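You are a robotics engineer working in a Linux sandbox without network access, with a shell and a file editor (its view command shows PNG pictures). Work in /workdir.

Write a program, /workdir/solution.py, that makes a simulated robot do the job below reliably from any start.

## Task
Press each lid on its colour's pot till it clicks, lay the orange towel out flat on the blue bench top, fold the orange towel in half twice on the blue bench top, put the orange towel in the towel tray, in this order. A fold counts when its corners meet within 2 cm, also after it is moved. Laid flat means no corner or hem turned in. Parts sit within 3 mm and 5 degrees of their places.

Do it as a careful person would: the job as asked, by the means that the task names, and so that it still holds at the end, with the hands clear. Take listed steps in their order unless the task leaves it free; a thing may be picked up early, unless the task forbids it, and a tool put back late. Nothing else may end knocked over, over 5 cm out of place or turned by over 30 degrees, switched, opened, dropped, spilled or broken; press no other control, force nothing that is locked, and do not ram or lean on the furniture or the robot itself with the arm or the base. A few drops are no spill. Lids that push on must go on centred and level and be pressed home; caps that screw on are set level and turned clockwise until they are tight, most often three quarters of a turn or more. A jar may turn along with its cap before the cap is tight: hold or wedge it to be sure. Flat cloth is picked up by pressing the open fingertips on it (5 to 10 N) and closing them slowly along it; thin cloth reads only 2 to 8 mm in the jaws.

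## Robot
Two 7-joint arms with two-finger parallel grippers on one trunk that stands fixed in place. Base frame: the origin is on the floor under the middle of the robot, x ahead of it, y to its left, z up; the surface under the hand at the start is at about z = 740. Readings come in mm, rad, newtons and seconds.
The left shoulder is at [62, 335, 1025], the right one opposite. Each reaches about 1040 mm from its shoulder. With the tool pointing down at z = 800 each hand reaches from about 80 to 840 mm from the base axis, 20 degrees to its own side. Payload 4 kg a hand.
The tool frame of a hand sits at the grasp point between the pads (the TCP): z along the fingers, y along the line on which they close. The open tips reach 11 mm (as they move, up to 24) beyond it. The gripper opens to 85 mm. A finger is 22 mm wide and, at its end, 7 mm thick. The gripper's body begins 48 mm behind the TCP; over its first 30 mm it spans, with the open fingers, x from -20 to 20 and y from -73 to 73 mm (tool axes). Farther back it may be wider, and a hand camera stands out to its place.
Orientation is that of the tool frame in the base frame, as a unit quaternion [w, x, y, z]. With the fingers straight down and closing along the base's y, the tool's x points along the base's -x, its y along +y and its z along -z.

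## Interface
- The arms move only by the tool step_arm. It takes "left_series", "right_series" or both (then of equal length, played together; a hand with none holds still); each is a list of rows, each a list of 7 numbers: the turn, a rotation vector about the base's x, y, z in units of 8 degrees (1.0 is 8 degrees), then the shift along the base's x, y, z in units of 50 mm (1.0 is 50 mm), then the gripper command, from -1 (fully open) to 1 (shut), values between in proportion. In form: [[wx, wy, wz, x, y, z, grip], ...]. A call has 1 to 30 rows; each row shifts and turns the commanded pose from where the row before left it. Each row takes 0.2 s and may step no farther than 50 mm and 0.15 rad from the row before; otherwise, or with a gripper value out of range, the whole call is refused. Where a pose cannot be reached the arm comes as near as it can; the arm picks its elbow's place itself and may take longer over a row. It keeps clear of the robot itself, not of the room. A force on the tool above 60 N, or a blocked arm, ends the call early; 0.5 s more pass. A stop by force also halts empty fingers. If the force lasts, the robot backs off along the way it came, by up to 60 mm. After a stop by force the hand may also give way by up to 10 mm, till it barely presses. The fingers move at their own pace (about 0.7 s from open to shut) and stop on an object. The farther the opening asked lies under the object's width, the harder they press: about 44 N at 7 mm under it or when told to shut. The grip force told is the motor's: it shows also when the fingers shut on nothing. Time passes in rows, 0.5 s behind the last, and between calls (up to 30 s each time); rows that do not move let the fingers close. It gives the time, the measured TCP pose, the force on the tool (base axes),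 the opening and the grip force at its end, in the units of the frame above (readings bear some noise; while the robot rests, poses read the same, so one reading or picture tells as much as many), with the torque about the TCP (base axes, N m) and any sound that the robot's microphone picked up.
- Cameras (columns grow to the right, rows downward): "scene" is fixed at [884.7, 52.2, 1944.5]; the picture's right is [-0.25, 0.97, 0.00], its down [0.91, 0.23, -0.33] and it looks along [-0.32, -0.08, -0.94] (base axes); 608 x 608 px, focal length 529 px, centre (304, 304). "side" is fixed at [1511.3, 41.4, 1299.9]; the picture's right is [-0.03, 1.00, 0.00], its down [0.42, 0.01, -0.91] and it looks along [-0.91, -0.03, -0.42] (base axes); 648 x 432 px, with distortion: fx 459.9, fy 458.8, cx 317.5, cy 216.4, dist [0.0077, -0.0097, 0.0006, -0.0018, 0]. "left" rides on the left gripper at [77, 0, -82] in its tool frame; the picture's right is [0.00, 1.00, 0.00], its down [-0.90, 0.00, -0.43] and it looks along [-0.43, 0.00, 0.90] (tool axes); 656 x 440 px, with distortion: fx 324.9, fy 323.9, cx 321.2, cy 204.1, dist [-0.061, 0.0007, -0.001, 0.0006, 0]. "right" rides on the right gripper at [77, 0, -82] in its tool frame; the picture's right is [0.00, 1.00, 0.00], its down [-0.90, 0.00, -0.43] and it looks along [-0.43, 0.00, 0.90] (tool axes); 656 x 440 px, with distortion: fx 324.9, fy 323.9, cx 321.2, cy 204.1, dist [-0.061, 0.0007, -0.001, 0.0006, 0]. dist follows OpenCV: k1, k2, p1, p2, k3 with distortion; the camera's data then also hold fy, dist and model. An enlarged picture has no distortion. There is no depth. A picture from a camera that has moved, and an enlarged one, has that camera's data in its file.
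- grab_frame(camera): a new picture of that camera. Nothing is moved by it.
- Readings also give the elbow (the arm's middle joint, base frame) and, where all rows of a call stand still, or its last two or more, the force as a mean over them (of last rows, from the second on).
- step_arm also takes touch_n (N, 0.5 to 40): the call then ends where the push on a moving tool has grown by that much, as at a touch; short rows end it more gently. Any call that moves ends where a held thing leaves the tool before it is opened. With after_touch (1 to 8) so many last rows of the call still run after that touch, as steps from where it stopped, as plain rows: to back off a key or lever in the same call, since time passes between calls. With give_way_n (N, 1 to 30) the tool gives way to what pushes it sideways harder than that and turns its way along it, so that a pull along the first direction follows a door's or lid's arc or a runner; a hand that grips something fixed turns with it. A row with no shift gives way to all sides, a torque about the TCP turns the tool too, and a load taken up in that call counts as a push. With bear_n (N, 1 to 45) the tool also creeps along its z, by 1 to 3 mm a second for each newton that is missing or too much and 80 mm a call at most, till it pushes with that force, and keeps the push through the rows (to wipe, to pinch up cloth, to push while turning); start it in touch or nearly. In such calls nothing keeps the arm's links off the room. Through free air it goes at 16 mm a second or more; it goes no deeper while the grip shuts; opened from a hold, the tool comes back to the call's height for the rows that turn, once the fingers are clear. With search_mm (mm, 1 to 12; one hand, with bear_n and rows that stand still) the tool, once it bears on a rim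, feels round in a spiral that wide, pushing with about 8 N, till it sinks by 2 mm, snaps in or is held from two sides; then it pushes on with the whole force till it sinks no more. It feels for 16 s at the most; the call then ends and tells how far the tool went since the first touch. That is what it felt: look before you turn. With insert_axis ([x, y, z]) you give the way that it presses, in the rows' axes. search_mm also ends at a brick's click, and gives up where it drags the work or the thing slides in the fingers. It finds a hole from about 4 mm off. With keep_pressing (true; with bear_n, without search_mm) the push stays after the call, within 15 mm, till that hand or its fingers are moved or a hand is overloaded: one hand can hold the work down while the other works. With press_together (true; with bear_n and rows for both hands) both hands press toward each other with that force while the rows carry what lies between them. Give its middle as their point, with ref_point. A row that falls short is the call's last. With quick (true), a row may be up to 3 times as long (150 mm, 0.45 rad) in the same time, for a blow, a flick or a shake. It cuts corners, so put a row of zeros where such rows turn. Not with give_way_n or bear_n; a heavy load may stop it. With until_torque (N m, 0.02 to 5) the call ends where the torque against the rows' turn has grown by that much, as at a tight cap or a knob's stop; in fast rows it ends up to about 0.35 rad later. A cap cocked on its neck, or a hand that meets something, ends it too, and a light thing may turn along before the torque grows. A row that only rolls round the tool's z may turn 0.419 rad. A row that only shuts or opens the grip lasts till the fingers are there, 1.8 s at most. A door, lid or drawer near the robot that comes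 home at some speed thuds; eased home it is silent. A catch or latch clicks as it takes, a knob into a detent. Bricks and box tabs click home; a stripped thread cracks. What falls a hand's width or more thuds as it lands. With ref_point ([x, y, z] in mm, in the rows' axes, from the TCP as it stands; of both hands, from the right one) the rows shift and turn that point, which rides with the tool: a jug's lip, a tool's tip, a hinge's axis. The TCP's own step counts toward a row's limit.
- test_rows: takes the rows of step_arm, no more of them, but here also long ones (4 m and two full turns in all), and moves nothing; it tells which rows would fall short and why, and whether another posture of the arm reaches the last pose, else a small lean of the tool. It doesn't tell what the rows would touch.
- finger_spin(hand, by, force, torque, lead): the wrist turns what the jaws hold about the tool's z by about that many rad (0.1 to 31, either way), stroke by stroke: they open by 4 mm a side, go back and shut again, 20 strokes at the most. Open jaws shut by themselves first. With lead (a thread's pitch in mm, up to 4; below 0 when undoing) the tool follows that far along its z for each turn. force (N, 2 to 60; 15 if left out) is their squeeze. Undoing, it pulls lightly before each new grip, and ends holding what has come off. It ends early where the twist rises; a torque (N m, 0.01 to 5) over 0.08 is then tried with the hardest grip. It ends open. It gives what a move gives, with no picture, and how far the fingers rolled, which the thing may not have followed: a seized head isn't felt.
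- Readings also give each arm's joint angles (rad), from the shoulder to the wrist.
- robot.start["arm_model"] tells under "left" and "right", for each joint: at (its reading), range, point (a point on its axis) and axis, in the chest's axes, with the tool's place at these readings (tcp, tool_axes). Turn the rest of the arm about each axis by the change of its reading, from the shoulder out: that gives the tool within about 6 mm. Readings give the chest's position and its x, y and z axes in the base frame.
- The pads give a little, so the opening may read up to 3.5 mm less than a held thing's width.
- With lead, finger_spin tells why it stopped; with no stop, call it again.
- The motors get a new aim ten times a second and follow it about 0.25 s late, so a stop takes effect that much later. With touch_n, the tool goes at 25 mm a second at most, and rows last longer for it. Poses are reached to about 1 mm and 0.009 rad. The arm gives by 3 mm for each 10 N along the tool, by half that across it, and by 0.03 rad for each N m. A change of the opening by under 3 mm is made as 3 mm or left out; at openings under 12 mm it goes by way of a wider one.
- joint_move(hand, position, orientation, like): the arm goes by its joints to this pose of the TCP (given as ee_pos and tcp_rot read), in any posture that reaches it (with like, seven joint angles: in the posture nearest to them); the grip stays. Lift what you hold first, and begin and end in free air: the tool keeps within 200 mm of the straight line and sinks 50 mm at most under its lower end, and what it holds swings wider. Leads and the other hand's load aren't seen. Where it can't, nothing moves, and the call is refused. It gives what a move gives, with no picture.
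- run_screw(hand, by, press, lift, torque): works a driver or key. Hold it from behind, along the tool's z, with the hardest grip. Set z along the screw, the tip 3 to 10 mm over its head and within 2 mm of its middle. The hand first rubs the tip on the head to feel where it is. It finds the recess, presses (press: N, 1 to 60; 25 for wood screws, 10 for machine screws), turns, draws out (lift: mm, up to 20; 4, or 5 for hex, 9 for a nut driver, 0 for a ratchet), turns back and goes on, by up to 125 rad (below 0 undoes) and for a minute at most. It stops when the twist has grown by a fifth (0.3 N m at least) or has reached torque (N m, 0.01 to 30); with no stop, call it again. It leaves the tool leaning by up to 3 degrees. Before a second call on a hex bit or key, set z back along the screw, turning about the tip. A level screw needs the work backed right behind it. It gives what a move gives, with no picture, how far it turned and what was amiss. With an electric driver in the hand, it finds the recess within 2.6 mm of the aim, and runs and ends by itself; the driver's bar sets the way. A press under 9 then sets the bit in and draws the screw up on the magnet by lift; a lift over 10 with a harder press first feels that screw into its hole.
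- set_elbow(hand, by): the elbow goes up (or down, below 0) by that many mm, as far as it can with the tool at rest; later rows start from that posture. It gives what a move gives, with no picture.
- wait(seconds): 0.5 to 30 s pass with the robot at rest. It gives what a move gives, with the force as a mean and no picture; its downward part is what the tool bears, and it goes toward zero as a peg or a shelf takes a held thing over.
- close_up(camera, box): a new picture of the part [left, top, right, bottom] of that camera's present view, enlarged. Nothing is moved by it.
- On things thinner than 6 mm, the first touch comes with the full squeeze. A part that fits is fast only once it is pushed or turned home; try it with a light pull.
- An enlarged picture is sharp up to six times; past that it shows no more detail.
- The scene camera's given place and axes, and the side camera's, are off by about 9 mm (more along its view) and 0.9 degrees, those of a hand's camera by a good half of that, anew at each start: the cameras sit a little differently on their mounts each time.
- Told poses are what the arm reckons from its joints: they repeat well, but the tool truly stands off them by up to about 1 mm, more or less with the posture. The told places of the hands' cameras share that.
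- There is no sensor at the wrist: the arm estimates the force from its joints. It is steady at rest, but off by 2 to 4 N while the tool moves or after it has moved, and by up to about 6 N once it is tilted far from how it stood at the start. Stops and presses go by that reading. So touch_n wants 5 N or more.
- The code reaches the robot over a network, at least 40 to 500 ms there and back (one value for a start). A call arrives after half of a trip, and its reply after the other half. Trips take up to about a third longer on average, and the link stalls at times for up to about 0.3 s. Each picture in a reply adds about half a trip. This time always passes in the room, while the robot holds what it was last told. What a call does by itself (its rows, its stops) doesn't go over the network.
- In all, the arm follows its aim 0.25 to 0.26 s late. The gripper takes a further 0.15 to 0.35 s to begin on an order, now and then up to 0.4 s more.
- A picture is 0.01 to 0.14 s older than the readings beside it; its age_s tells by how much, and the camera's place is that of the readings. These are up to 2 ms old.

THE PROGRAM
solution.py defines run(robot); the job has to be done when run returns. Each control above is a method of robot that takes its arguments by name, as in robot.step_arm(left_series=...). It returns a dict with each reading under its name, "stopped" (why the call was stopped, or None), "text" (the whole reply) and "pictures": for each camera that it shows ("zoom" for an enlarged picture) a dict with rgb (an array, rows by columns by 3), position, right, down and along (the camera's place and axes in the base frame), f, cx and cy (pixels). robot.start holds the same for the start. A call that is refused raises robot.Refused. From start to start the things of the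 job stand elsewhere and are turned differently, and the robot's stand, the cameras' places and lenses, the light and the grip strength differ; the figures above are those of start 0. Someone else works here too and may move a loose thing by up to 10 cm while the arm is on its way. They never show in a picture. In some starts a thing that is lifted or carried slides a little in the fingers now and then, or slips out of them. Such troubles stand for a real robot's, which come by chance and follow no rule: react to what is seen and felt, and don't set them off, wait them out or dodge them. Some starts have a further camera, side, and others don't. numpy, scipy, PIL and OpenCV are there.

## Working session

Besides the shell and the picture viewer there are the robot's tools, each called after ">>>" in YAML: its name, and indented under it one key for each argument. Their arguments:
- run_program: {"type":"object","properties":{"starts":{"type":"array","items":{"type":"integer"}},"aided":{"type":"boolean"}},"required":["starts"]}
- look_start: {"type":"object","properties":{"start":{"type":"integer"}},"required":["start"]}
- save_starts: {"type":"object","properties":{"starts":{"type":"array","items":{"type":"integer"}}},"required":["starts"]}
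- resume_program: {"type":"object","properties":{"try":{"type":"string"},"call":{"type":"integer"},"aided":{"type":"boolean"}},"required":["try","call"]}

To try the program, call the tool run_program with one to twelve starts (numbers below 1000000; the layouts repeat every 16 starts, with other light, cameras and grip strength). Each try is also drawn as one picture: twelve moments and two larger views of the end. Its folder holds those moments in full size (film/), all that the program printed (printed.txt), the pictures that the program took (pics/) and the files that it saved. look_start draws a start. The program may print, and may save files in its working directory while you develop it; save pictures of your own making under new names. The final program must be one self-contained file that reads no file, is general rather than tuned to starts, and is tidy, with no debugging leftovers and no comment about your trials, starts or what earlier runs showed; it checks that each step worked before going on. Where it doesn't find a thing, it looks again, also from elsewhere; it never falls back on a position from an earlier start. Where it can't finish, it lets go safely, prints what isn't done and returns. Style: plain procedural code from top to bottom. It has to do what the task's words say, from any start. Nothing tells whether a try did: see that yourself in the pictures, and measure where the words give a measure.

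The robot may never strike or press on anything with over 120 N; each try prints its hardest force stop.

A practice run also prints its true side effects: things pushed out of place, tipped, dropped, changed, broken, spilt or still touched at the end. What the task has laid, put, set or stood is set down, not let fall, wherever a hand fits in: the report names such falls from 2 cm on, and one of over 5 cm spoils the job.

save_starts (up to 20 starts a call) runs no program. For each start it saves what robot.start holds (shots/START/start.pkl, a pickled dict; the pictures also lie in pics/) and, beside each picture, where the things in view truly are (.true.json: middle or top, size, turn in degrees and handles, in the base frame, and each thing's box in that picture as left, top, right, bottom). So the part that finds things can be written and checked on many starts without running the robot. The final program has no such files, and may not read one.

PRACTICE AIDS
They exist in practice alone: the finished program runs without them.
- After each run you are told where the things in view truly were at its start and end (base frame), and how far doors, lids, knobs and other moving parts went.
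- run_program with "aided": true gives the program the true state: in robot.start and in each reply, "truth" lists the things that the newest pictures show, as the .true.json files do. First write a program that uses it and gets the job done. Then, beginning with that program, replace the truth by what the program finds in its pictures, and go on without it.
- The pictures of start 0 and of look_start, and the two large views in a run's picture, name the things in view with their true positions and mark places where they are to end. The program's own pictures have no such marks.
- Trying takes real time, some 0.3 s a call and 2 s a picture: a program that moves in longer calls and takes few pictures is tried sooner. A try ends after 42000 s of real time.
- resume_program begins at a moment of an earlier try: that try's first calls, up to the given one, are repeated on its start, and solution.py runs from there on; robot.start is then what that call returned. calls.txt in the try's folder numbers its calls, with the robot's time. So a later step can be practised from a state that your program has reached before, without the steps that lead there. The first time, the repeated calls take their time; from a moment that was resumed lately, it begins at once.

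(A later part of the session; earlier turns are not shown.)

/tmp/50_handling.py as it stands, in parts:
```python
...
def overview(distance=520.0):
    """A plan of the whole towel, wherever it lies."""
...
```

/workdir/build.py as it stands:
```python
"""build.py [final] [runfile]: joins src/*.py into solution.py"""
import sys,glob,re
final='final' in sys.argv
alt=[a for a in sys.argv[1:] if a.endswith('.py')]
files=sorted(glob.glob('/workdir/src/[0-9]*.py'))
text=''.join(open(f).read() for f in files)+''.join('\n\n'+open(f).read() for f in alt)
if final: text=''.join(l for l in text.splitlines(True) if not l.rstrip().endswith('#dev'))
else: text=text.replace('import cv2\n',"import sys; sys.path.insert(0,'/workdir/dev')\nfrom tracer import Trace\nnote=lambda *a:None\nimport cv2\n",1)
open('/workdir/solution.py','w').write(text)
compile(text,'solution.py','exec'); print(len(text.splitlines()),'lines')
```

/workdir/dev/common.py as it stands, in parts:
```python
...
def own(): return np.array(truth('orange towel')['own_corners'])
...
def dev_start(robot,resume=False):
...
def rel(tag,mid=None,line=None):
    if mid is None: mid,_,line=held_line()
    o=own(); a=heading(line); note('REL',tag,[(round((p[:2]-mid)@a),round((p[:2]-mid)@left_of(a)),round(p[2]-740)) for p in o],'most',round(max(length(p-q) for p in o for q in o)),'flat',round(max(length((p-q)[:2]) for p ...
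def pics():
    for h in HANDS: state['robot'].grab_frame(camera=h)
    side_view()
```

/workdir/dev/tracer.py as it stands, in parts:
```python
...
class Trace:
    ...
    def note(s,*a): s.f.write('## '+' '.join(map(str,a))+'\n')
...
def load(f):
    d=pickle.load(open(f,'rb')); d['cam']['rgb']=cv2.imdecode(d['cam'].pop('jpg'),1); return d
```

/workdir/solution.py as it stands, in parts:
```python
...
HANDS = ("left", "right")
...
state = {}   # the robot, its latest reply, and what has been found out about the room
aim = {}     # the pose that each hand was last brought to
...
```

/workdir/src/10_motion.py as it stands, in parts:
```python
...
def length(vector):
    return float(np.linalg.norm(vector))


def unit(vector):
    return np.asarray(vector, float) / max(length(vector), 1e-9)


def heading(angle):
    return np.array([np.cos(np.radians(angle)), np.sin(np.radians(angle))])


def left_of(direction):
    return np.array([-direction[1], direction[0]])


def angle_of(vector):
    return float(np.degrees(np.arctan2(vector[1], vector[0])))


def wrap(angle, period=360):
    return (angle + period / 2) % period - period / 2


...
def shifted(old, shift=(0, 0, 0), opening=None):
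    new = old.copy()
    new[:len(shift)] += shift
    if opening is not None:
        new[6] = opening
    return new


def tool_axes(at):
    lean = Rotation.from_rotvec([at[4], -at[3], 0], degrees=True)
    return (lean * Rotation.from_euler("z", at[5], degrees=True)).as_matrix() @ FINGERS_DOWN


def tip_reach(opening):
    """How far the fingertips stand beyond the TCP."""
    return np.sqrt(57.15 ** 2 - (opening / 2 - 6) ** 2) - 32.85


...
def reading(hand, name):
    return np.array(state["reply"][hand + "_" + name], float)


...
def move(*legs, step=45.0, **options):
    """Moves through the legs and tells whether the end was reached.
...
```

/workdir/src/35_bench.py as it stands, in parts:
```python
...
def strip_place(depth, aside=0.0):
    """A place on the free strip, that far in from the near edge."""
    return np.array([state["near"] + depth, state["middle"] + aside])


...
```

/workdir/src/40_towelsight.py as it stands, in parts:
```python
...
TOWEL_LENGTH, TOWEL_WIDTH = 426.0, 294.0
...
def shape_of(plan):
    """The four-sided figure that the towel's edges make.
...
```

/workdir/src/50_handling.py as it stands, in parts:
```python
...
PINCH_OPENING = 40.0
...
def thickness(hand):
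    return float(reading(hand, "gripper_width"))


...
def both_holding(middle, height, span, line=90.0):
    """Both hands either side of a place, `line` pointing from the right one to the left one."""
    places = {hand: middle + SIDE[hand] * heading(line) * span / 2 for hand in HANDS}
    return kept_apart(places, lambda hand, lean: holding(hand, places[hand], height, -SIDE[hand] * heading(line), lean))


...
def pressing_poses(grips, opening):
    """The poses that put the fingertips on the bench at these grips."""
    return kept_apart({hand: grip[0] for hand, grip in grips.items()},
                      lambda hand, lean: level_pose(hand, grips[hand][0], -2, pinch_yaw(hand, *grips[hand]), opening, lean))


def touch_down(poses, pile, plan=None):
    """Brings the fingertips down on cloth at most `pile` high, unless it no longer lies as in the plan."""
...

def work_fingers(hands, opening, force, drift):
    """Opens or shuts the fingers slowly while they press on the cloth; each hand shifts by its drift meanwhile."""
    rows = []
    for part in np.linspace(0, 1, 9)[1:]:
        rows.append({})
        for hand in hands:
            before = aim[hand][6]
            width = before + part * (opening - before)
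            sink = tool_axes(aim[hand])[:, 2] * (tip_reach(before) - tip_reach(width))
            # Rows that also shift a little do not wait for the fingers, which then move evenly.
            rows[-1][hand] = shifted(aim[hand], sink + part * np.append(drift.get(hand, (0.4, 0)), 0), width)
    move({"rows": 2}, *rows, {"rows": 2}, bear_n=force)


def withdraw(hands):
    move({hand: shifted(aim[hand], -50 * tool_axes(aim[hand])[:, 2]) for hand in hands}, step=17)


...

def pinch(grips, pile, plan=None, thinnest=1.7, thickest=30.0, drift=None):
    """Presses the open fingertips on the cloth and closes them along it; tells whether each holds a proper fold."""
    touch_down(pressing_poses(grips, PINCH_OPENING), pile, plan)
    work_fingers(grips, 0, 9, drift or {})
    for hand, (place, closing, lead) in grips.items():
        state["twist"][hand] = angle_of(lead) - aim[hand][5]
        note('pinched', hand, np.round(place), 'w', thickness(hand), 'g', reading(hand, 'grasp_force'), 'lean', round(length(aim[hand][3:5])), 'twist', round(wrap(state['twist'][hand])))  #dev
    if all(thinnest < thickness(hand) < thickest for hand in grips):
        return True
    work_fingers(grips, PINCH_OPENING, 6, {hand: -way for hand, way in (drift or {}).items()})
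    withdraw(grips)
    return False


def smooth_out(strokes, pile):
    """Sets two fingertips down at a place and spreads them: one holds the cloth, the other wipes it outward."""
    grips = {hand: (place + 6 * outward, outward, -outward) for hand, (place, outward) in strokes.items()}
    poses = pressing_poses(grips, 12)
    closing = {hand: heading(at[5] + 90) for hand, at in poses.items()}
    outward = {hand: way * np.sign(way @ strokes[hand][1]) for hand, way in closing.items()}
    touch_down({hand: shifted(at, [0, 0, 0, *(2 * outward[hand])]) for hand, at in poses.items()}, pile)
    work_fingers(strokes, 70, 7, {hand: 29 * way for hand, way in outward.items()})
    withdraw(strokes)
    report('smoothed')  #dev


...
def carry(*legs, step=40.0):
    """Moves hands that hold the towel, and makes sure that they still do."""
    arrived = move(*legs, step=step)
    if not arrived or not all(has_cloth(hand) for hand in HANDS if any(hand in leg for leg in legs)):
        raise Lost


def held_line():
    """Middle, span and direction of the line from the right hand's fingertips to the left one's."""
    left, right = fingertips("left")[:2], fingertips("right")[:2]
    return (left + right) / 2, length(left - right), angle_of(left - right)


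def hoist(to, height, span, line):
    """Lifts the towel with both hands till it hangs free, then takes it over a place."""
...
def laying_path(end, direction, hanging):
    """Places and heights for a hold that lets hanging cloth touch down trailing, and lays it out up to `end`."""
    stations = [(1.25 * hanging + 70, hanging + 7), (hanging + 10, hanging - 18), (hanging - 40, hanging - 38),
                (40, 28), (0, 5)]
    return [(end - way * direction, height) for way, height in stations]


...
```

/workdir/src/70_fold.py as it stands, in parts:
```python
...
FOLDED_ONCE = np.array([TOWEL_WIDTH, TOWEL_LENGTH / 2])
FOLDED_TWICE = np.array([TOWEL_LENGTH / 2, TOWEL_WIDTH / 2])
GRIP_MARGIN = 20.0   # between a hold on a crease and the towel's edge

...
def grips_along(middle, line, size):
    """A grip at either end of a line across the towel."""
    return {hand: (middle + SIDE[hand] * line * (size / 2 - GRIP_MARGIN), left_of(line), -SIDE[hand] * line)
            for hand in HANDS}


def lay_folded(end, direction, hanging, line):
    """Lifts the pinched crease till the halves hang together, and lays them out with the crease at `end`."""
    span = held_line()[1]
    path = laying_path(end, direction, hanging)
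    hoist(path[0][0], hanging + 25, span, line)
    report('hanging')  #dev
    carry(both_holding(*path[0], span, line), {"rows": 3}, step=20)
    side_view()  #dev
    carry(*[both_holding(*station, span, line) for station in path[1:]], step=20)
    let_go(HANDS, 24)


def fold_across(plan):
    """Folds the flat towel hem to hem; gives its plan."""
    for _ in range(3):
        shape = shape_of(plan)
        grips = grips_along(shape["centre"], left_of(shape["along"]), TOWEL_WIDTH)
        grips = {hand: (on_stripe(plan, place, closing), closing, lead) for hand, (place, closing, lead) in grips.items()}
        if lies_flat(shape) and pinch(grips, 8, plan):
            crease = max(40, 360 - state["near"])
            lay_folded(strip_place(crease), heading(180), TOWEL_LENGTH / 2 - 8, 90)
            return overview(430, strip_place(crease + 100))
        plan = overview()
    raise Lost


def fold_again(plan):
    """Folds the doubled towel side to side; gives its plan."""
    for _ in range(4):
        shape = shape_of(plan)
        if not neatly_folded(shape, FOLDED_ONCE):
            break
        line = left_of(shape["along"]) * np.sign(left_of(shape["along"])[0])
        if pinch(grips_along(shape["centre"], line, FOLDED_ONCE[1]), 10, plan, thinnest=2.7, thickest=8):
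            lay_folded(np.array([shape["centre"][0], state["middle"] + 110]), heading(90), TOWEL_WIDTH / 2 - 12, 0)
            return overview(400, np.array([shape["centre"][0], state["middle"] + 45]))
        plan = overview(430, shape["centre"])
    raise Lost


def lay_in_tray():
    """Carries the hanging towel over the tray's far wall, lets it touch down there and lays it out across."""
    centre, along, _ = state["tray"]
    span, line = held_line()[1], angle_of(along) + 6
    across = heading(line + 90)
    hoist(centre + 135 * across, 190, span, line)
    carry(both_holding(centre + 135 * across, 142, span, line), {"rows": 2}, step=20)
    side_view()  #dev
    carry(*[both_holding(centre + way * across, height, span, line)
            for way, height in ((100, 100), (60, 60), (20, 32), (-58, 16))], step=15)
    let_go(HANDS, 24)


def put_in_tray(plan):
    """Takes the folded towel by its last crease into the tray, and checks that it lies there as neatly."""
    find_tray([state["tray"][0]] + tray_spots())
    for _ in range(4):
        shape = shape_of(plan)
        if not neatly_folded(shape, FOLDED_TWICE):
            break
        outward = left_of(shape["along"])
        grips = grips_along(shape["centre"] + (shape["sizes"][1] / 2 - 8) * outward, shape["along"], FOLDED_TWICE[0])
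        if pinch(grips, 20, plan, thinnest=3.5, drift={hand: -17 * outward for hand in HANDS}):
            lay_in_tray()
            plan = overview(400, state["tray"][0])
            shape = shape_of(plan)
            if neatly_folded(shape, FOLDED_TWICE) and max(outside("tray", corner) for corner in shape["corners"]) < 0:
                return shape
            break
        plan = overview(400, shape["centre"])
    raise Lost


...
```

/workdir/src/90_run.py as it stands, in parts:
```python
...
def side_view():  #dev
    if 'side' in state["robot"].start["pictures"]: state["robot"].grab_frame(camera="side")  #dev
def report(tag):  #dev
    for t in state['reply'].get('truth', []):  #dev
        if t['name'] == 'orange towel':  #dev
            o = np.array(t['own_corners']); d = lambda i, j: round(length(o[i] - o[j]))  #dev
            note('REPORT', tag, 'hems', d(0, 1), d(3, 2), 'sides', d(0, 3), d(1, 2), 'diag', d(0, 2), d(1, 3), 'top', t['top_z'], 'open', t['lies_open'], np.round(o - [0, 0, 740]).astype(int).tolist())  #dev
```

```bash
cd /workdir; grep -l "STAGE fold1" runs/028*/trace.txt; for r in $(grep -l "STAGE fold1" runs/028*/trace.txt); do echo == $r; awk '/STAGE flat/{f=1} f' $r | grep '^##' | cut -c1-230 | head -24; done
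```

```text
runs/028_start32/trace.txt
runs/028_start34/trace.txt
runs/028_start40/trace.txt
runs/028_start47/trace.txt
== runs/028_start32/trace.txt
## STAGE flat
## shape [ 555. -104.] 1 [431.4 286.6] [2.4 6.4] [0.7 2.9 3.7 0.7] 1.5
## undisturbed [np.float64(1.0), np.float64(1.0)]
## pinched left [554.  23.] w 6.0 g 6.8 lean 4 twist 180
## pinched right [ 553. -231.] w 6.0 g 3.9 lean 4 twist -180
## REPORT hanging hems 293 295 sides 9 2 diag 292 296 top 985.0 open 0.09 [[696, -249, 30], [710, 44, 31], [709, 43, 30], [688, -251, 26]]
## REPORT overview hems 294 298 sides 9 4 diag 295 297 top 753.0 open 0.5 [[563, -248, 9], [564, 46, 2], [560, 47, 1], [563, -251, 1]]
## STAGE fold1
## shape [ 457. -101.] -90 [290.2 214.3] [3.1 0.7] [2.2 2.3 0.7 0.9] 1.2
## undisturbed [np.float64(1.0), np.float64(1.0)]
## pinched left [ 544. -101.] w 6.9 g 3.5 lean 1 twist 0
## pinched right [ 371. -101.] w 2.1 g 31.7 lean 12 twist -180
## REPORT overview hems 290 293 sides 9 3 diag 290 293 top 750.0 open 0.5 [[564, -244, 9], [562, 46, 2], [559, 46, 1], [565, -247, 1]]
## shape [458. -99.] -89 [287.5 213.4] [5.8 1.1] [4.5 2.5 0.2 1.4] 1.3
## undisturbed [np.float64(1.0), np.float64(1.0)]
## pinched left [544. -98.] w 6.3 g 7.4 lean 0 twist 0
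## pinched right [ 371. -101.] w 6.3 g 6.2 lean 12 twist 180
## REPORT hanging hems 24 18 sides 17 4 diag 27 17 top 921.0 open 0.08 [[564, -225, 38], [549, -207, 31], [547, -207, 27], [563, -214, 25]]
## REPORT overview hems 23 21 sides 12 12 diag 24 24 top 766.0 open 0.28 [[561, -127, 10], [542, -117, 1], [538, -128, 2], [558, -135, 1]]
## STAGE fold2
## tray [636. 306.] -7 [301. 241.]
## shape [453. -53.] -2 [222.8 144.9] [14.5  6.6] [ 1.2  1.8 11.8  5.6] 2.5
## undisturbed [np.float64(1.0), np.float64(1.0)]
## pinched left [542.   8.] w 8.1 g 10.6 lean 1 twist 0
== runs/028_start34/trace.txt
## STAGE flat
## shape [555.  38.] 0 [432.2 288.9] [4.3 0.3] [2.7 3.1 3.1 0.5] 1.3
## undisturbed [np.float64(1.0), np.float64(1.0)]
## pinched left [554. 165.] w 2.6 g 30.1 lean 4 twist -180
## pinched right [553. -89.] w 2.6 g 29.6 lean 4 twist -180
## REPORT hanging hems 292 293 sides 14 9 diag 297 289 top 984.0 open 0.06 [[690, -116, 32], [699, 176, 25], [692, 181, 27], [677, -112, 27]]
## REPORT overview hems 294 297 sides 13 12 diag 299 292 top 756.0 open 0.52 [[561, -113, 15], [563, 181, 4], [553, 186, 1], [560, -111, 2]]
## STAGE fold1
## shape [455.  38.] -90 [293.8 216.4] [2.9 0.2] [2.  4.6 4.  0.5] 1.2
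## undisturbed [np.float64(0.972), np.float64(1.0)]
## pinched left [542.  38.] w 5.8 g 4.4 lean 0 twist 0
## pinched right [369.  37.] w 6.7 g 5.7 lean 13 twist -180
## REPORT hanging hems 42 136 sides 147 153 diag 190 138 top 916.0 open 0.14 [[558, -111, 28], [536, -75, 30], [405, -1, 1], [416, -137, 2]]
## REPORT overview hems 40 122 sides 139 134 diag 167 135 top 772.0 open 0.36 [[555, 11, 12], [527, 38, 1], [393, 49, 1], [438, -64, 2]]
## STAGE fold2
## tray [602. 433.] 12 [300. 229.]
## shape [430.  72.] -9 [235.2 204.9] [109.8  23.6] [21.5 51.2 13.8 44.8] 15.8
## LOST [' "solution.py", line 1372, in see_to_towel\n    shape = put_in_tray(plan)\n  ', ' "solution.py", line 1358, in put_in_tray\n    raise Lost\n<run_path>.Lost\n']
## REPORT overview hems 40 122 sides 139 134 diag 167 135 top 772.0 open 0.36 [[555, 11, 12], [527, 38, 1], [393, 49, 1], [438, -64, 2]]
## shape [430.  72.] -9 [234.4 204.3] [109.2  20.5] [21.1 52.1 15.7 45.7] 16.2
## ACTION []
## examine left [303. 101.] [(array([301.,  96.]), array([2.33, 0.46, 0.  , 0.53, 0.  , 1.5 ]))]
## pinched left [344.  86.] w 6.4 g 7.0 lean 0 twist 150
## trailing []
== runs/028_start40/trace.txt
## STAGE flat
## shape [ 522. -141.] -1 [431.8 290.2] [2.5 2.3] [2.5 5.  0.9 4. ] 1.3
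## undisturbed [np.float64(1.0), np.float64(1.0)]
## pinched left [518. -14.] w 4.5 g 6.5 lean 4 twist 180
## pinched right [ 520. -268.] w 4.5 g 4.7 lean 4 twist -180
## REPORT hanging hems 293 296 sides 10 6 diag 299 291 top 985.0 open 0.07 [[696, -294, 28], [704, -1, 30], [702, 5, 31], [687, -291, 26]]
## REPORT overview hems 295 298 sides 6 11 diag 303 290 top 756.0 open 0.52 [[562, -296, 3], [565, -1, 1], [557, 7, 1], [559, -291, 1]]
## STAGE fold1
## shape [ 456. -143.] 90 [295.8 215.4] [5.7 1.7] [ 3.5 11.3  4.1  8. ] 1.2
## undisturbed [np.float64(1.0), np.float64(1.0)]
## pinched left [ 543. -144.] w 3.9 g 5.5 lean 0 twist 0
## pinched right [ 370. -143.] w 6.4 g 11.5 lean 12 twist -180
## REPORT hanging hems 28 70 sides 103 138 diag 166 77 top 920.0 open 0.13 [[561, -285, 34], [536, -272, 33], [424, -197, 2], [469, -251, 1]]
## REPORT overview hems 44 85 sides 157 83 diag 127 120 top 781.0 open 0.32 [[558, -168, 2], [515, -158, 1], [436, -131, 1], [407, -211, 1]]
## STAGE fold2
## tray [531. 253.] 24 [300. 240.]
## shape [ 438. -100.] -4 [240.2 176.9] [119.5  20.7] [25.5 50.1 19.3 15.2] 15.3
## LOST [' "solution.py", line 1372, in see_to_towel\n    shape = put_in_tray(plan)\n  ', ' "solution.py", line 1358, in put_in_tray\n    raise Lost\n<run_path>.Lost\n']
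== runs/028_start47/trace.txt
## STAGE flat
## shape [557. -67.] -1 [430.6 286.5] [5.  5.9] [2.6 2.1 3.2 2.4] 1.8
## undisturbed [np.float64(1.0), np.float64(1.0)]
## pinched left [558.  60.] w 2.3 g 27.5 lean 4 twist 180
## pinched right [ 552. -194.] w 2.9 g 4.1 lean 4 twist 180
## REPORT hanging hems 289 294 sides 16 10 diag 297 286 top 985.0 open 0.08 [[717, -218, 34], [708, 71, 31], [703, 79, 29], [703, -215, 27]]
## REPORT overview hems 291 297 sides 14 8 diag 298 290 top 756.0 open 0.5 [[559, -217, 16], [563, 74, 2], [560, 81, 2], [562, -216, 2]]
## STAGE fold1
## shape [456. -69.] -89 [290.3 214.4] [3.3 3.7] [4.6 3.7 0.8 0.5] 1.8
## undisturbed [np.float64(1.0), np.float64(1.0)]
## pinched left [543. -68.] w 4.9 g 3.8 lean 0 twist 0
## pinched right [370. -70.] w 7.5 g 9.7 lean 12 twist 180
## REPORT hanging hems 31 119 sides 107 124 diag 151 105 top 917.0 open 0.13 [[564, -230, 36], [558, -200, 31], [471, -116, 2], [463, -235, 2]]
## REPORT overview hems 15 119 sides 164 99 diag 98 174 top 792.0 open 0.31 [[558, -95, 10], [563, -83, 3], [467, -61, 1], [410, -166, 1]]
## STAGE fold2
## tray [597. 359.] 27 [300. 240.]
## shape [454. -40.] 6 [218.9 189.5] [59.2 61. ] [19.2 12.3 34.7 10.2] 12.1
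## LOST [' "solution.py", line 1372, in see_to_towel\n    shape = put_in_tray(plan)\n  ', ' "solution.py", line 1358, in put_in_tray\n    raise Lost\n<run_path>.Lost\n']
## REPORT overview hems 15 119 sides 164 99 diag 98 174 top 792.0 open 0.31 [[558, -95, 10], [563, -83, 3], [467, -61, 1], [410, -166, 1]]
## shape [452. -39.] 7 [219.7 187.3] [59.7 68.4] [19.2 15.8 34.6  6.7] 12.3
## ACTION []
## examine left [ 410. -163.] [(array([ 410., -166.]), array([0.01, 0.5 , 0.23, 0.  , 0.  , 0.  ]))]
## pinched left [ 404. -133.] w 3.5 g 4.1 lean 0 twist -180
## trailing [(array([432., -56.]), array([0.27, 0.61, 0.39, 0.44, 0.  , 0.  ])), (array([603., -89.]), array([0.14, 0.7 , 0.86, 0.  , 0.  , 0.  ])), (array([ 540., -107.]), array([2.59, 0.25, 0.  , 1.58, 0.  , 0.  ]))]
```

```bash
cd /workdir; cp -r src src_028; python3 - <<'E'
import re
p='src/50_handling.py'; s=open(p).read()
old=s[s.index('def work_fingers'):s.index('def withdraw')]
new='''def work_fingers(hands, opening, force, drift):
    """Opens or shuts the fingers slowly while they press on the cloth; each hand shifts by its drift meanwhile."""
    before = max(aim[hand][6] for hand in hands)
    rows = []
    for part in np.linspace(0, 1, round(abs(opening - before) / 5) + 1)[1:]:
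        width = before + part * (opening - before)
        sink = tip_reach(before) - tip_reach(width)
        # Rows that also shift a little do not wait for the fingers, which then move evenly.
        rows.append({hand: shifted(aim[hand], sink * tool_axes(aim[hand])[:, 2]
                                   + part * np.append(drift.get(hand, (0.5, 0)), 0), width) for hand in hands})
    move({"rows": 2}, *rows, bear_n=force)


'''
s=s.replace(old,new)
old=s[s.index('def pinch(grips'):s.index('def smooth_out')]
new='''def pinch(grips, pile, plan=None, opening=PINCH_OPENING, thinnest=1.0, thickest=30.0, drift=None):
    """Presses the open fingertips on the cloth and closes them along it; tells whether each holds a proper fold."""
    touch_down(pressing_poses(grips, opening), pile, plan)
    work_fingers(grips, 0, 9, drift or {})
    note('closed', [(thickness(hand), float(reading(hand, 'grasp_force'))) for hand in grips])  #dev
    pressed = {hand: aim[hand] for hand in grips}
    # The fingers only shut fully, and show what they hold, once they no longer press on the bench.
    move({hand: shifted(at, [0, 0, 6]) for hand, at in pressed.items()}, {"rows": 1},
         {hand: shifted(at, [0, 0, 12]) for hand, at in pressed.items()}, {"rows": 1}, step=3)
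    for hand, (place, closing, lead) in grips.items():
        state["twist"][hand] = angle_of(lead) - aim[hand][5]
        note('pinched', hand, np.round(place), 'w', thickness(hand), 'g', reading(hand, 'grasp_force'), 'lean', round(length(aim[hand][3:5])), 'twist', round(wrap(state['twist'][hand])))  #dev
    if all(thinnest < thickness(hand) < thickest for hand in grips):
        return True
    move(pressed, step=3)
    work_fingers(grips, opening, 6, {hand: -way for hand, way in (drift or {}).items()})
    withdraw(grips)
    return False


'''
s=s.replace(old,new)
open(p,'w').write(s)

p='src/70_fold.py'; s=open(p).read()
old=s[s.index('def lay_folded'):s.index('def fold_across')]
new='''def leave_crease(outward):
    """Opens both hands, and tips the ridge that they held over outward as they leave it."""
    stages = ((5, 0, 10), (10, 1, 20), (15, 2, 30), (22, 5, 30), (29, 9, 30), (34, 16, 30), (36, 32, 30), (36, 60, 30))
    move(*[{hand: shifted(aim[hand], [*(way * outward), rise], opening) for hand in HANDS}
           for way, rise, opening in stages])


def lay_folded(end, direction, hanging, line, thinnest):
    """Lifts the pinched crease till the halves hang together, and lays them out with the crease at `end`."""
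    span = held_line()[1]
    path = laying_path(end, direction, hanging)
    hoist(path[0][0], hanging + 25, span, line)
    report('hanging')  #dev
    if min(thickness(hand) for hand in HANDS) < thinnest:
        raise Lost
    carry(both_holding(*path[0], span, line), {"rows": 3}, step=20)
    side_view()  #dev
    carry(*[both_holding(*station, span, line) for station in path[1:]], step=20)
    report('laid')  #dev
    leave_crease(direction)


'''
s=s.replace(old,new)
s=s.replace('''            crease = max(40, 360 - state["near"])
            lay_folded(strip_place(crease), heading(180), TOWEL_LENGTH / 2 - 8, 90)
            return overview(430, strip_place(crease + 100))''','''            crease = max(300, 600 - state["near"])
            lay_folded(strip_place(crease), heading(0), TOWEL_LENGTH / 2 - 8, 90, 1.0)
            return overview(430, strip_place(crease - 100))''')
s=s.replace('''10, plan, thinnest=2.7, thickest=8):
            lay_folded(np.array([shape["centre"][0], state["middle"] + 110]), heading(90), TOWEL_WIDTH / 2 - 12, 0)''','''10, plan, 55, thinnest=2.85, thickest=8):
            lay_folded(np.array([shape["centre"][0], state["middle"] + 100]), heading(90), FOLDED_DROP, 0, 2.85)''')
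s=s.replace('''GRIP_MARGIN = 20.0 ''','''FOLDED_DROP = TOWEL_WIDTH / 2 - 15   # how far the towel hangs down from a hold on its last crease
GRIP_MARGIN = 20.0 ''')
old=s[s.index('def lay_in_tray'):s.index('def put_in_tray')]
new='''def lay_in_tray():
    """Lowers the hanging towel just inside the tray's far wall, and lays it out across from there."""
    centre, along, _ = state["tray"]
    span, line = held_line()[1], angle_of(along)
    across = heading(line + 90)
    hoist(centre + 92 * across, FOLDED_DROP + 62, span, line)
    report('hanging')  #dev
    carry({"rows": 2}, both_holding(centre + 92 * across, FOLDED_DROP + 10, span, line), step=20)
    side_view()  #dev
    stations = ((42, FOLDED_DROP - 14), (15, FOLDED_DROP - 34), (-22, 64), (-44, 32), (-52, 11))
    carry(*[both_holding(centre + way * across, height, span, line) for way, height in stations], step=15)
    report('laid')  #dev
    leave_crease(-across)


'''
s=s.replace(old,new)
s=s.replace("thinnest=3.5, drift","thinnest=3.4, drift")
s=s.replace('''            lay_in_tray()
''','''            lay_in_tray()
''')
s=s.replace('''            shape = put_in_tray(plan)
            note('STAGE tray')  #dev
            corner = shape["corners"][0]
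            outward = unit(shape["along"] + left_of(shape["along"]))
            smooth_out({"left": (corner - 70 * outward, outward)}, 24)
            overview(400, state["tray"][0])
''','''            put_in_tray(plan)
            note('STAGE tray')  #dev
''')
s=s.replace("                return shape\n","                return\n")
open(p,'w').write(s)
E
cat > dev/exp11.py <<'E'
OFFSET = 5
def run(robot):
    dev_start(robot,True)
    plan=overview(430,own()[:,:2].mean(0)-[50,50]); shape=shape_of(plan)
    line=left_of(shape["along"])*np.sign(left_of(shape["along"])[0])
    grips=grips_along(shape["centre"]+OFFSET*left_of(line),line,FOLDED_ONCE[1])
    ok=pinch(grips,10,None,55,thinnest=2.85,thickest=8); rel('eased')
    if not ok: return
    lay_folded(np.array([shape["centre"][0], state["middle"] + 100]), heading(90), FOLDED_DROP, 0, 2.85)
    rel('released'); pics()
    plan=overview(400, np.array([shape["centre"][0], state["middle"] + 45])); shape=shape_of(plan)
    outward = left_of(shape["along"])
    grips = grips_along(shape["centre"] + (shape["sizes"][1] / 2 - 8) * outward, shape["along"], FOLDED_TWICE[0])
    ok=pinch(grips, 24, None, thinnest=3.4, drift={hand: -17 * outward for hand in HANDS}); rel('eased'); pics()
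    if not ok: return
    lay_in_tray(); rel('released'); pics()
    shape_of(overview(400, state["tray"][0]))
E
python3 build.py dev/common.py dev/exp11.py; grep -n "tray" runs/022_start1/trace.txt | head -3; python3 - <<'E'
import json,glob
T={}
for f in sorted(glob.glob('/workdir/shots/1/pics/*.true.json')):
    d=json.load(open(f)); T.update({t['name']:t for t in (d if isinstance(d,list) else d['things'])})
print(T['tray'],T['blue bench top'])
E
```

```text
1473 lines
{'name': 'tray', 'top': [537.0, 434.0, 744.0], 'size': [234.0, 294.0], 'yaw': -109.0} {'name': 'blue bench top', 'top': [680.0, 50.0, 740.0], 'size': [1380.0, 700.0], 'yaw': -90.0}
```

```bash
cd /workdir; cat dev/reach.py; cat dev/dry.py | head -60
```

```text
"""dry run of the two-hand moves on all layouts: poses out of reach, leans, wrist and camera room"""
import sys,json,glob; sys.path.insert(0,'/workdir'); sys.path.insert(0,'/workdir/dev')
import numpy as np, solution as s
from solution import *
log=[]
def fake_move(*legs,step=45,**o):
    for leg in legs:
        for h in HANDS:
            if h in leg:
                jump=(length(leg[h][3:5]-aim[h][3:5]),abs(leg[h][5]-aim[h][5]))
                aim[h]=leg[h].copy(); off=aim[h][5]-bearing(h,aim[h])-180
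                if not within_reach(h,aim[h]): log.append(f'UNREACH {h[0]} {np.round(aim[h]).astype(int).tolist()}')
                if 'left' in leg and 'right' in leg and (jump[1]>40): log.append(f'jump {h[0]} {np.round(jump)}')
                M['lean']=max(M['lean'],length(aim[h][3:5])); M['yaw']=max(M['yaw'],abs(off))
        if all(h in leg for h in HANDS):
            w=[aim[h][:3]-310*tool_axes(aim[h])[:,2] for h in HANDS]; c=[aim[h][:3]+tool_axes(aim[h])@CAMERA_PLACE for h in HANDS]
            M['wrist']=min(M['wrist'],length(w[0]-w[1])); M['cam']=min(M['cam'],length(c[0]-c[1]))
    return True
s.move=fake_move; s.thickness=lambda h:4.5; s.reading=lambda h,n:0; s.side_view=lambda:0; s.report=lambda t:0; s.undisturbed=lambda *a:True
def stage(name,f):
    global M
    M=dict(lean=0,yaw=0,wrist=999,cam=999); log.clear()
    try: f()
    except Lost: log.append('LOST')
    if len(sys.argv)>1 or log or M['wrist']<235 or M['cam']<105: print(n,name,{k:round(v) for k,v in M.items()},log[:3])
for n in range(16):
    T={}
    for f in sorted(glob.glob(f'/workdir/shots/{n}/pics/*.true.json')): T.update({t['name']:t for t in json.load(open(f))['things']})
    b=T['blue bench top']['top']; t=T['tray']; a=np.radians(t['yaw']); edge=t['top'][1]-120*abs(np.sin(a))-150*abs(np.cos(a))
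    state.update(near=b[0]-350,middle=(edge+b[1]-270)/2,twist={}); state['rack']=(np.array([state['near']+190,b[1]-300]),heading(0),RACK_HALF); state['tray']=(np.array(t['top'][:2]),heading(wrap(t['yaw']+90,180)),TRAY_HALF)
    def fresh():
        for h in HANDS: aim[h]=rest_pose(h)
    def hem(depth,way):
        ends=[dict(tip=strip_place(depth,k*147),hem=heading(-90*k),side=heading(way),inward=unit(heading(-90*k)+heading(way)),flaw=.5,woven=True) for k in(1,-1)]
        fresh(); take_bare_hem(None,ends); log.append(('swivel',[round(wrap(aim[h][5]-90,180)) for h in HANDS])) if abs(wrap(aim['left'][5]-90,180))+abs(wrap(aim['right'][5]-90,180))>1 else 0; lay_from_hem()
    stage('near hem',lambda:hem(front(),0)); stage('far hem',lambda:hem(front()+426,180))
    def f1():
        fresh(); pinch(grips_along(strip_place(front()+213),heading(90),294),8); lay_folded(strip_place(max(40,360-state['near'])),heading(180),205,90)
    x=state['near']+max(40,360-state['near'])+95
    def f2():
        fresh(); pinch(grips_along(np.array([x,state['middle']]),heading(0),213),8); lay_folded(np.array([x,state['middle']+110]),heading(90),135,0)
    def tr():
        fresh(); pinch(grips_along(np.array([x,state['middle']+112]),heading(0),213),8); lay_in_tray()
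    def tri():
        for k in HANDS:
            state['twist']={'left':180,'right':180}; aim.update(both_holding(strip_place(200),100,330)); lay_as_triangle(k)
    stage('fold1',f1); stage('fold2',f2); stage('tray',tr); stage('tri',tri)
"""crash check: runs the towel code on stored pictures with a robot that does as told"""
import sys,traceback; sys.path.insert(0,'/workdir/dev')
from viz import *
from solution import *
def fake_move(*legs,step=45,**o):
    for leg in legs:
        for h in HANDS:
            if h in leg: aim[h]=leg[h].copy(); assert aim[h].shape==(7,) and np.isfinite(aim[h]).all()
    state['reply']['time']+=3
    return True
s.move=fake_move; s.thickness=lambda h:4.5; s.reading=lambda h,n:0; s.side_view=lambda:0
s.note=lambda *a:print('   ',*a) if a[0].split()[0] in('ACTION','STAGE','strokes','tray','strip','keeper') else None
def setup():
    state.update(near=330.,middle=20.,twist={},reply={'time':0},deadline=150,rack=(np.array([520.,-250]),heading(0),RACK_HALF),tray=(np.array([537.,434]),heading(-19),TRAY_HALF))
    for h in HANDS: aim[h]=rest_pose(h)
for f in ['012_start1/shot_005','012_start1/shot_056','012_start1/shot_066','012_start0/shot_179','012_start5/shot_140','012_start4/shot_126','022_start1/shot_016','026_start1/shot_013']:
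    v=shot(f'/workdir/runs/{f}.pkl'); s.snap=lambda h:v; setup(); print(f); s.find_tray=lambda x:0
    for fn in (lambda:spread_towel(False),lambda:fold_across(plan_of(v)),lambda:fold_again(plan_of(v)),lambda:put_in_tray(plan_of(v))):
        try: setup(); fn(); print('  ok')
        except (Lost,Trouble) as e: print('  ',type(e).__name__)
v=shot('/workdir/runs/012_start1/shot_066.pkl'); print(find_near_edge())
```

```bash
cd /workdir; python3 - <<'E'
p='dev/reach.py'; s=open(p).read()
s=s.replace("lay_folded(strip_place(max(40,360-state['near'])),heading(180),205,90)","lay_folded(strip_place(max(300,600-state['near'])),heading(0),205,90,1)")
s=s.replace("x=state['near']+max(40,360-state['near'])+95","x=state['near']+max(300,600-state['near'])-95")
s=s.replace("lay_folded(np.array([x,state['middle']+110]),heading(90),135,0)","lay_folded(np.array([x,state['middle']+100]),heading(90),FOLDED_DROP,0,1)")
open(p,'w').write(s)
E
python3 dev/reach.py v | grep -E "fold|tray" | cut -c1-200
```

```text
0 fold1 {'lean': 4, 'yaw': 80, 'wrist': 300, 'cam': 115} []
0 fold2 {'lean': 24, 'yaw': 46, 'wrist': 242, 'cam': 197} []
0 tray {'lean': 38, 'yaw': 63, 'wrist': 240, 'cam': 195} []
1 fold1 {'lean': 4, 'yaw': 73, 'wrist': 300, 'cam': 115} []
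1 fold2 {'lean': 18, 'yaw': 52, 'wrist': 242, 'cam': 197} []
1 tray {'lean': 56, 'yaw': 83, 'wrist': 242, 'cam': 188} []
2 fold1 {'lean': 4, 'yaw': 74, 'wrist': 300, 'cam': 115} []
2 fold2 {'lean': 18, 'yaw': 53, 'wrist': 242, 'cam': 197} []
2 tray {'lean': 50, 'yaw': 52, 'wrist': 241, 'cam': 196} []
3 fold1 {'lean': 4, 'yaw': 71, 'wrist': 300, 'cam': 115} []
3 fold2 {'lean': 16, 'yaw': 54, 'wrist': 242, 'cam': 197} []
3 tray {'lean': 28, 'yaw': 60, 'wrist': 241, 'cam': 194} []
4 fold1 {'lean': 4, 'yaw': 71, 'wrist': 300, 'cam': 115} []
4 fold2 {'lean': 16, 'yaw': 53, 'wrist': 240, 'cam': 197} []
4 tray {'lean': 62, 'yaw': 81, 'wrist': 242, 'cam': 189} []
5 fold1 {'lean': 4, 'yaw': 77, 'wrist': 300, 'cam': 115} []
5 fold2 {'lean': 22, 'yaw': 48, 'wrist': 242, 'cam': 197} []
5 tray {'lean': 24, 'yaw': 47, 'wrist': 240, 'cam': 196} []
6 fold1 {'lean': 4, 'yaw': 73, 'wrist': 300, 'cam': 115} []
6 fold2 {'lean': 20, 'yaw': 51, 'wrist': 240, 'cam': 197} []
6 tray {'lean': 32, 'yaw': 52, 'wrist': 240, 'cam': 196} []
7 fold1 {'lean': 4, 'yaw': 74, 'wrist': 300, 'cam': 115} []
7 fold2 {'lean': 20, 'yaw': 49, 'wrist': 240, 'cam': 197} []
7 tray {'lean': 48, 'yaw': 70, 'wrist': 242, 'cam': 191} []
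8 fold1 {'lean': 4, 'yaw': 84, 'wrist': 300, 'cam': 115} []
8 fold2 {'lean': 24, 'yaw': 49, 'wrist': 241, 'cam': 197} []
8 tray {'lean': 12, 'yaw': 41, 'wrist': 242, 'cam': 197} []
9 fold1 {'lean': 4, 'yaw': 79, 'wrist': 300, 'cam': 115} []
9 fold2 {'lean': 24, 'yaw': 45, 'wrist': 240, 'cam': 197} []
9 tray {'lean': 38, 'yaw': 64, 'wrist': 242, 'cam': 196} []
10 fold1 {'lean': 4, 'yaw': 80, 'wrist': 300, 'cam': 115} ['UNREACH l [714, 35, 786, 0, -4, 90, 30]', 'UNREACH l [716, 35, 802, 0, -4, 90, 30]', 'UNREACH l [716, 35, 830, 0, -4, 90, 30]']
10 fold2 {'lean': 28, 'yaw': 43, 'wrist': 240, 'cam': 197} []
10 tray {'lean': 32, 'yaw': 52, 'wrist': 242, 'cam': 195} ['UNREACH l [759, 165, 807, 2, 0, 180, 30]', 'UNREACH l [759, 165, 835, 2, 0, 180, 30]']
11 fold1 {'lean': 4, 'yaw': 75, 'wrist': 300, 'cam': 115} []
11 fold2 {'lean': 20, 'yaw': 50, 'wrist': 242, 'cam': 197} []
11 tray {'lean': 26, 'yaw': 64, 'wrist': 242, 'cam': 194} []
12 fold1 {'lean': 4, 'yaw': 80, 'wrist': 300, 'cam': 115} ['UNREACH l [714, 33, 786, 0, -4, 90, 30]', 'UNREACH l [716, 33, 802, 0, -4, 90, 30]', 'UNREACH l [716, 33, 830, 0, -4, 90, 30]']
12 fold2 {'lean': 28, 'yaw': 43, 'wrist': 240, 'cam': 197} []
12 tray {'lean': 34, 'yaw': 58, 'wrist': 242, 'cam': 193} ['UNREACH l [745, 166, 835, 0, 0, 175, 30]']
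13 fold1 {'lean': 7, 'yaw': 89, 'wrist': 298, 'cam': 114} ['UNREACH l [693, -70, 772, 5, -5, 90, 30]', 'UNREACH l [700, -70, 775, 5, -5, 90, 30]', 'UNREACH l [707, -70, 779, 5, -5, 90, 30]']
13 fold2 {'lean': 40, 'yaw': 38, 'wrist': 187, 'cam': 177} []
13 tray {'lean': 20, 'yaw': 50, 'wrist': 241, 'cam': 197} []
14 fold1 {'lean': 4, 'yaw': 82, 'wrist': 300, 'cam': 115} []
14 fold2 {'lean': 24, 'yaw': 48, 'wrist': 241, 'cam': 197} []
14 tray {'lean': 32, 'yaw': 71, 'wrist': 242, 'cam': 194} []
15 fold1 {'lean': 4, 'yaw': 77, 'wrist': 300, 'cam': 115} []
15 fold2 {'lean': 24, 'yaw': 47, 'wrist': 241, 'cam': 197} []
15 tray {'lean': 30, 'yaw': 45, 'wrist': 242, 'cam': 197} []
```

>>> resume_program:
  try: "022_start1"
  call: 103
  aided: true

```text
start 1: the program ran to its end; ended at 289 s after 12 calls; force stops 0; side effects: none; picture: runs/031_start1/film.png
truly, at the start (base frame, mm): red pot lid middle [498.0, -451.0, 746.0], turned -143.0 degrees; yellow pot lid middle [761.0, -437.0, 746.0], turned 164.0 degrees; green pot lid middle [372.0, -310.0, 746.0], turned 126.0 degrees; purple pot lid middle [460.0, -354.0, 746.0], turned -104.0 degrees; orange towel middle [543.0, 25.0, 758.0], its own corners [[528.0, -24.0, 741.0], [603.0, -65.0, 762.0], [643.0, 60.0, 741.0], [446.0, 154.0, 741.0]], 26% lying open; blue bench top top [680.0, 50.0, 740.0], turned -90.0 degrees; tray top [537.0, 434.0, 744.0], turned -109.0 degrees; towel tray middle [537.0, 434.0, 757.0], turned -109.0 degrees
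truly, at the end (base frame, mm): red pot lid middle [498.0, -451.0, 746.0], turned -143.0 degrees; yellow pot lid middle [761.0, -437.0, 746.0], turned 164.0 degrees; green pot lid middle [372.0, -310.0, 746.0], turned 126.0 degrees; purple pot lid middle [460.0, -354.0, 746.0], turned -104.0 degrees; orange towel middle [526.0, 17.0, 742.0], its own corners [[515.0, 192.0, 744.0], [691.0, -27.0, 753.0], [699.0, -37.0, 741.0], [515.0, 193.0, 742.0]], 51% lying open; blue bench top top [680.0, 50.0, 740.0], turned -90.0 degrees; tray top [537.0, 434.0, 744.0], turned -109.0 degrees; towel tray middle [537.0, 434.0, 757.0], turned -109.0 degrees
```

```bash
cd /workdir; cut -c1-240 runs/031_start1/trace.txt
```

```text
1 step travel<look<look_down left_=3 t=264.6 real=5
     l [549.5, 117.4, 1063.7] F=[0.5, 0.3, 1.8] w=85.1 g=0.1 q=[-0.3, 0.6, -0.9, 1.2, 0.1, 1.3, 1.1]
     red pot lid ([498.0, -451.0, 746.0], 0)
     yellow pot lid ([761.0, -437.0, 746.0], 0)
     green pot lid ([372.0, -310.0, 746.0], 0)
     purple pot lid ([460.0, -354.0, 746.0], 0)
     towel [[507, 197, 744], [691, -23, 754], [697, -28, 741], [504, 198, 743]] open=0.51 top=754.0
2 step snap<look<look_down left_=1 t=265.5 real=8
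     l [549.5, 117.0, 1064.2] F=[0.6, 0.4, 1.6] w=85.1 g=0.0 q=[-0.3, 0.6, -0.9, 1.2, 0.1, 1.3, 1.1]
3 grab snap<look<look_down<overview camer=left
## REPORT overview hems 287 297 sides 3 15 diag 295 290 top 754.0 open 0.51 [[507, 197, 4], [691, -23, 14], [697, -28, 1], [504, 198, 3]]
## shape [520.  17.] -50 [292.6 217.4] [1.7 2.8] [4.7 2.7 0.4 0.4] 1.7
4 step travel<touch_down left_=10 t=268.6 real=20
     l [584.5, 78.2, 803.6] F=[0.6, -0.5, -0.1] w=55.3 g=0.1 q=[0.0, 1.1, -0.8, 1.2, 0.6, 1.2, 1.7]
5 step travel<touch_down right=14 t=272.1 real=31
     r [443.7, -40.8, 806.1] F=[-1.5, 0.3, 1.9] w=54.7 g=0.0 q=[0.6, 0.6, -0.1, 2.2, -0.3, -0.0, 0.4]
6 step touch_down<pinch left_=2 right=2 t=273.1 real=36
     l [584.8, 78.3, 775.6] F=[-0.8, 0.0, -0.6] w=55.3 g=0.0 q=[0.0, 1.1, -0.8, 1.2, 0.6, 1.1, 1.6]
     r [445.2, -41.7, 777.0] F=[-0.7, 1.6, 1.2] w=54.7 g=0.0 q=[0.5, 0.7, -0.1, 2.2, -0.3, -0.1, 0.4]
7 step touch_down<pinch left_=4 right=4 touch=6 t=274.7 real=48
     l [584.4, 78.3, 764.0] F=[0.0, -0.7, 3.1] w=55.3 g=0.0 q=[0.0, 1.1, -0.8, 1.2, 0.6, 1.1, 1.6]
     r [444.2, -41.1, 765.1] F=[-0.7, 1.7, 1.3] w=54.7 g=0.1 q=[0.5, 0.7, -0.1, 2.2, -0.3, -0.1, 0.4]
     !! stopped in row 4 (left hand): the force on the tool changed by as much as was asked; the commanded pose now lies on the row's line, as far along as the tool got
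     towel [[507, 197, 744], [691, -23, 754], [697, -28, 741], [504, 197, 743]] open=0.52 top=754.0
8 step work_fingers<pinch left_=13 right=13 bear_=9 t=281.0 real=147
     l [585.7, 77.8, 767.8] F=[-0.5, 0.6, 9.1] w=10.4 g=34.0 q=[0.0, 1.1, -0.8, 1.2, 0.6, 1.1, 1.6]
     r [447.6, -38.6, 767.6] F=[-1.5, 0.4, 8.1] w=4.0 g=36.3 q=[0.5, 0.7, -0.1, 2.2, -0.3, -0.1, 0.4]
     towel [[522, 181, 744], [678, -8, 753], [686, -16, 741], [520, 181, 744]] open=0.44 top=766.0
## closed [(10.4, 34.0), (4.0, 36.3)]
9 step pinch left_=6 right=6 t=282.8 real=184
     l [584.4, 78.1, 775.2] F=[0.3, -0.3, -0.8] w=10.4 g=32.9 q=[0.0, 1.1, -0.8, 1.2, 0.6, 1.1, 1.6]
     r [445.9, -39.6, 774.3] F=[-1.1, 1.6, -0.1] w=3.6 g=36.6 q=[0.5, 0.7, -0.1, 2.2, -0.3, -0.1, 0.4]
     towel [[522, 179, 744], [677, -14, 754], [685, -22, 741], [519, 179, 744]] open=0.44 top=769.0
## pinched left [582.  76.] w 10.4 g 32.9 lean 8 twist 180
## pinched right [451. -36.] w 3.6 g 36.6 lean 24 twist -180
10 step pinch left_=3 right=3 t=284.0 real=206
     l [585.5, 77.5, 768.4] F=[0.8, 1.0, 0.7] w=10.4 g=33.6 q=[0.0, 1.1, -0.8, 1.2, 0.6, 1.1, 1.6]
     r [447.1, -39.2, 768.5] F=[-0.5, 1.2, 2.6] w=3.6 g=36.6 q=[0.5, 0.7, -0.1, 2.2, -0.3, -0.1, 0.4]
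     towel [[522, 179, 744], [677, -16, 753], [685, -23, 741], [520, 179, 744]] open=0.44 top=765.0
11 step work_fingers<pinch left_=13 right=13 bear_=6 t=288.2 real=279
     l [586.4, 76.9, 762.8] F=[0.6, -2.0, 6.0] w=56.0 g=1.0 q=[0.0, 1.1, -0.8, 1.2, 0.6, 1.1, 1.6]
     r [450.2, -37.7, 764.2] F=[-2.5, 0.1, 6.4] w=55.3 g=0.4 q=[0.5, 0.7, -0.1, 2.2, -0.3, -0.2, 0.4]
     towel [[515, 193, 744], [691, -27, 754], [699, -37, 741], [515, 193, 742]] open=0.5 top=754.0
12 step withdraw<pinch left_=3 right=3 t=289.4 real=295
     l [590.4, 82.6, 808.5] F=[-0.3, 0.8, -0.1] w=55.6 g=0.0 q=[0.0, 1.1, -0.8, 1.2, 0.6, 1.2, 1.7]
     r [433.4, -50.9, 806.6] F=[-0.7, 1.4, -0.8] w=54.7 g=0.1 q=[0.5, 0.6, -0.1, 2.2, -0.3, -0.1, 0.4]
     towel [[515, 192, 744], [691, -27, 753], [699, -37, 741], [515, 193, 742]] open=0.51 top=753.0
## REL eased [(114, 132, 4), (106, -149, 13), (106, -161, 1), (114, 133, 2)] most 295 flat 295 top 753.0 [(55.6, 0.0, -0.1), (54.7, 0.1, -0.8)]
```

```bash
cd /workdir; sed -i 's/^OFFSET = 5/OFFSET = 2/' dev/exp11.py; python3 build.py dev/common.py dev/exp11.py
```

```text
1473 lines
```

>>> resume_program:
  try: "022_start1"
  call: 103
  aided: true

```text
start 1: the program ran to its end; ended at 332 s after 31 calls; force stops 0; side effects: none; picture: runs/032_start1/film.png
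truly, at the start (base frame, mm): red pot lid middle [498.0, -451.0, 746.0], turned -143.0 degrees; yellow pot lid middle [761.0, -437.0, 746.0], turned 164.0 degrees; green pot lid middle [372.0, -310.0, 746.0], turned 126.0 degrees; purple pot lid middle [460.0, -354.0, 746.0], turned -104.0 degrees; orange towel middle [543.0, 25.0, 758.0], its own corners [[528.0, -24.0, 741.0], [603.0, -65.0, 762.0], [643.0, 60.0, 741.0], [446.0, 154.0, 741.0]], 26% lying open; blue bench top top [680.0, 50.0, 740.0], turned -90.0 degrees; tray top [537.0, 434.0, 744.0], turned -109.0 degrees; towel tray middle [537.0, 434.0, 757.0], turned -109.0 degrees
truly, at the end (base frame, mm): red pot lid middle [498.0, -451.0, 746.0], turned -143.0 degrees; yellow pot lid middle [761.0, -437.0, 746.0], turned 164.0 degrees; green pot lid middle [372.0, -310.0, 746.0], turned 126.0 degrees; purple pot lid middle [460.0, -354.0, 746.0], turned -104.0 degrees; orange towel middle [525.0, 85.0, 744.0], its own corners [[632.0, 32.0, 744.0], [619.0, 16.0, 759.0], [608.0, -18.0, 741.0], [624.0, 14.0, 745.0]], 28% lying open; blue bench top top [680.0, 50.0, 740.0], turned -90.0 degrees; tray top [537.0, 434.0, 744.0], turned -109.0 degrees; towel tray middle [537.0, 434.0, 757.0], turned -109.0 degrees
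```

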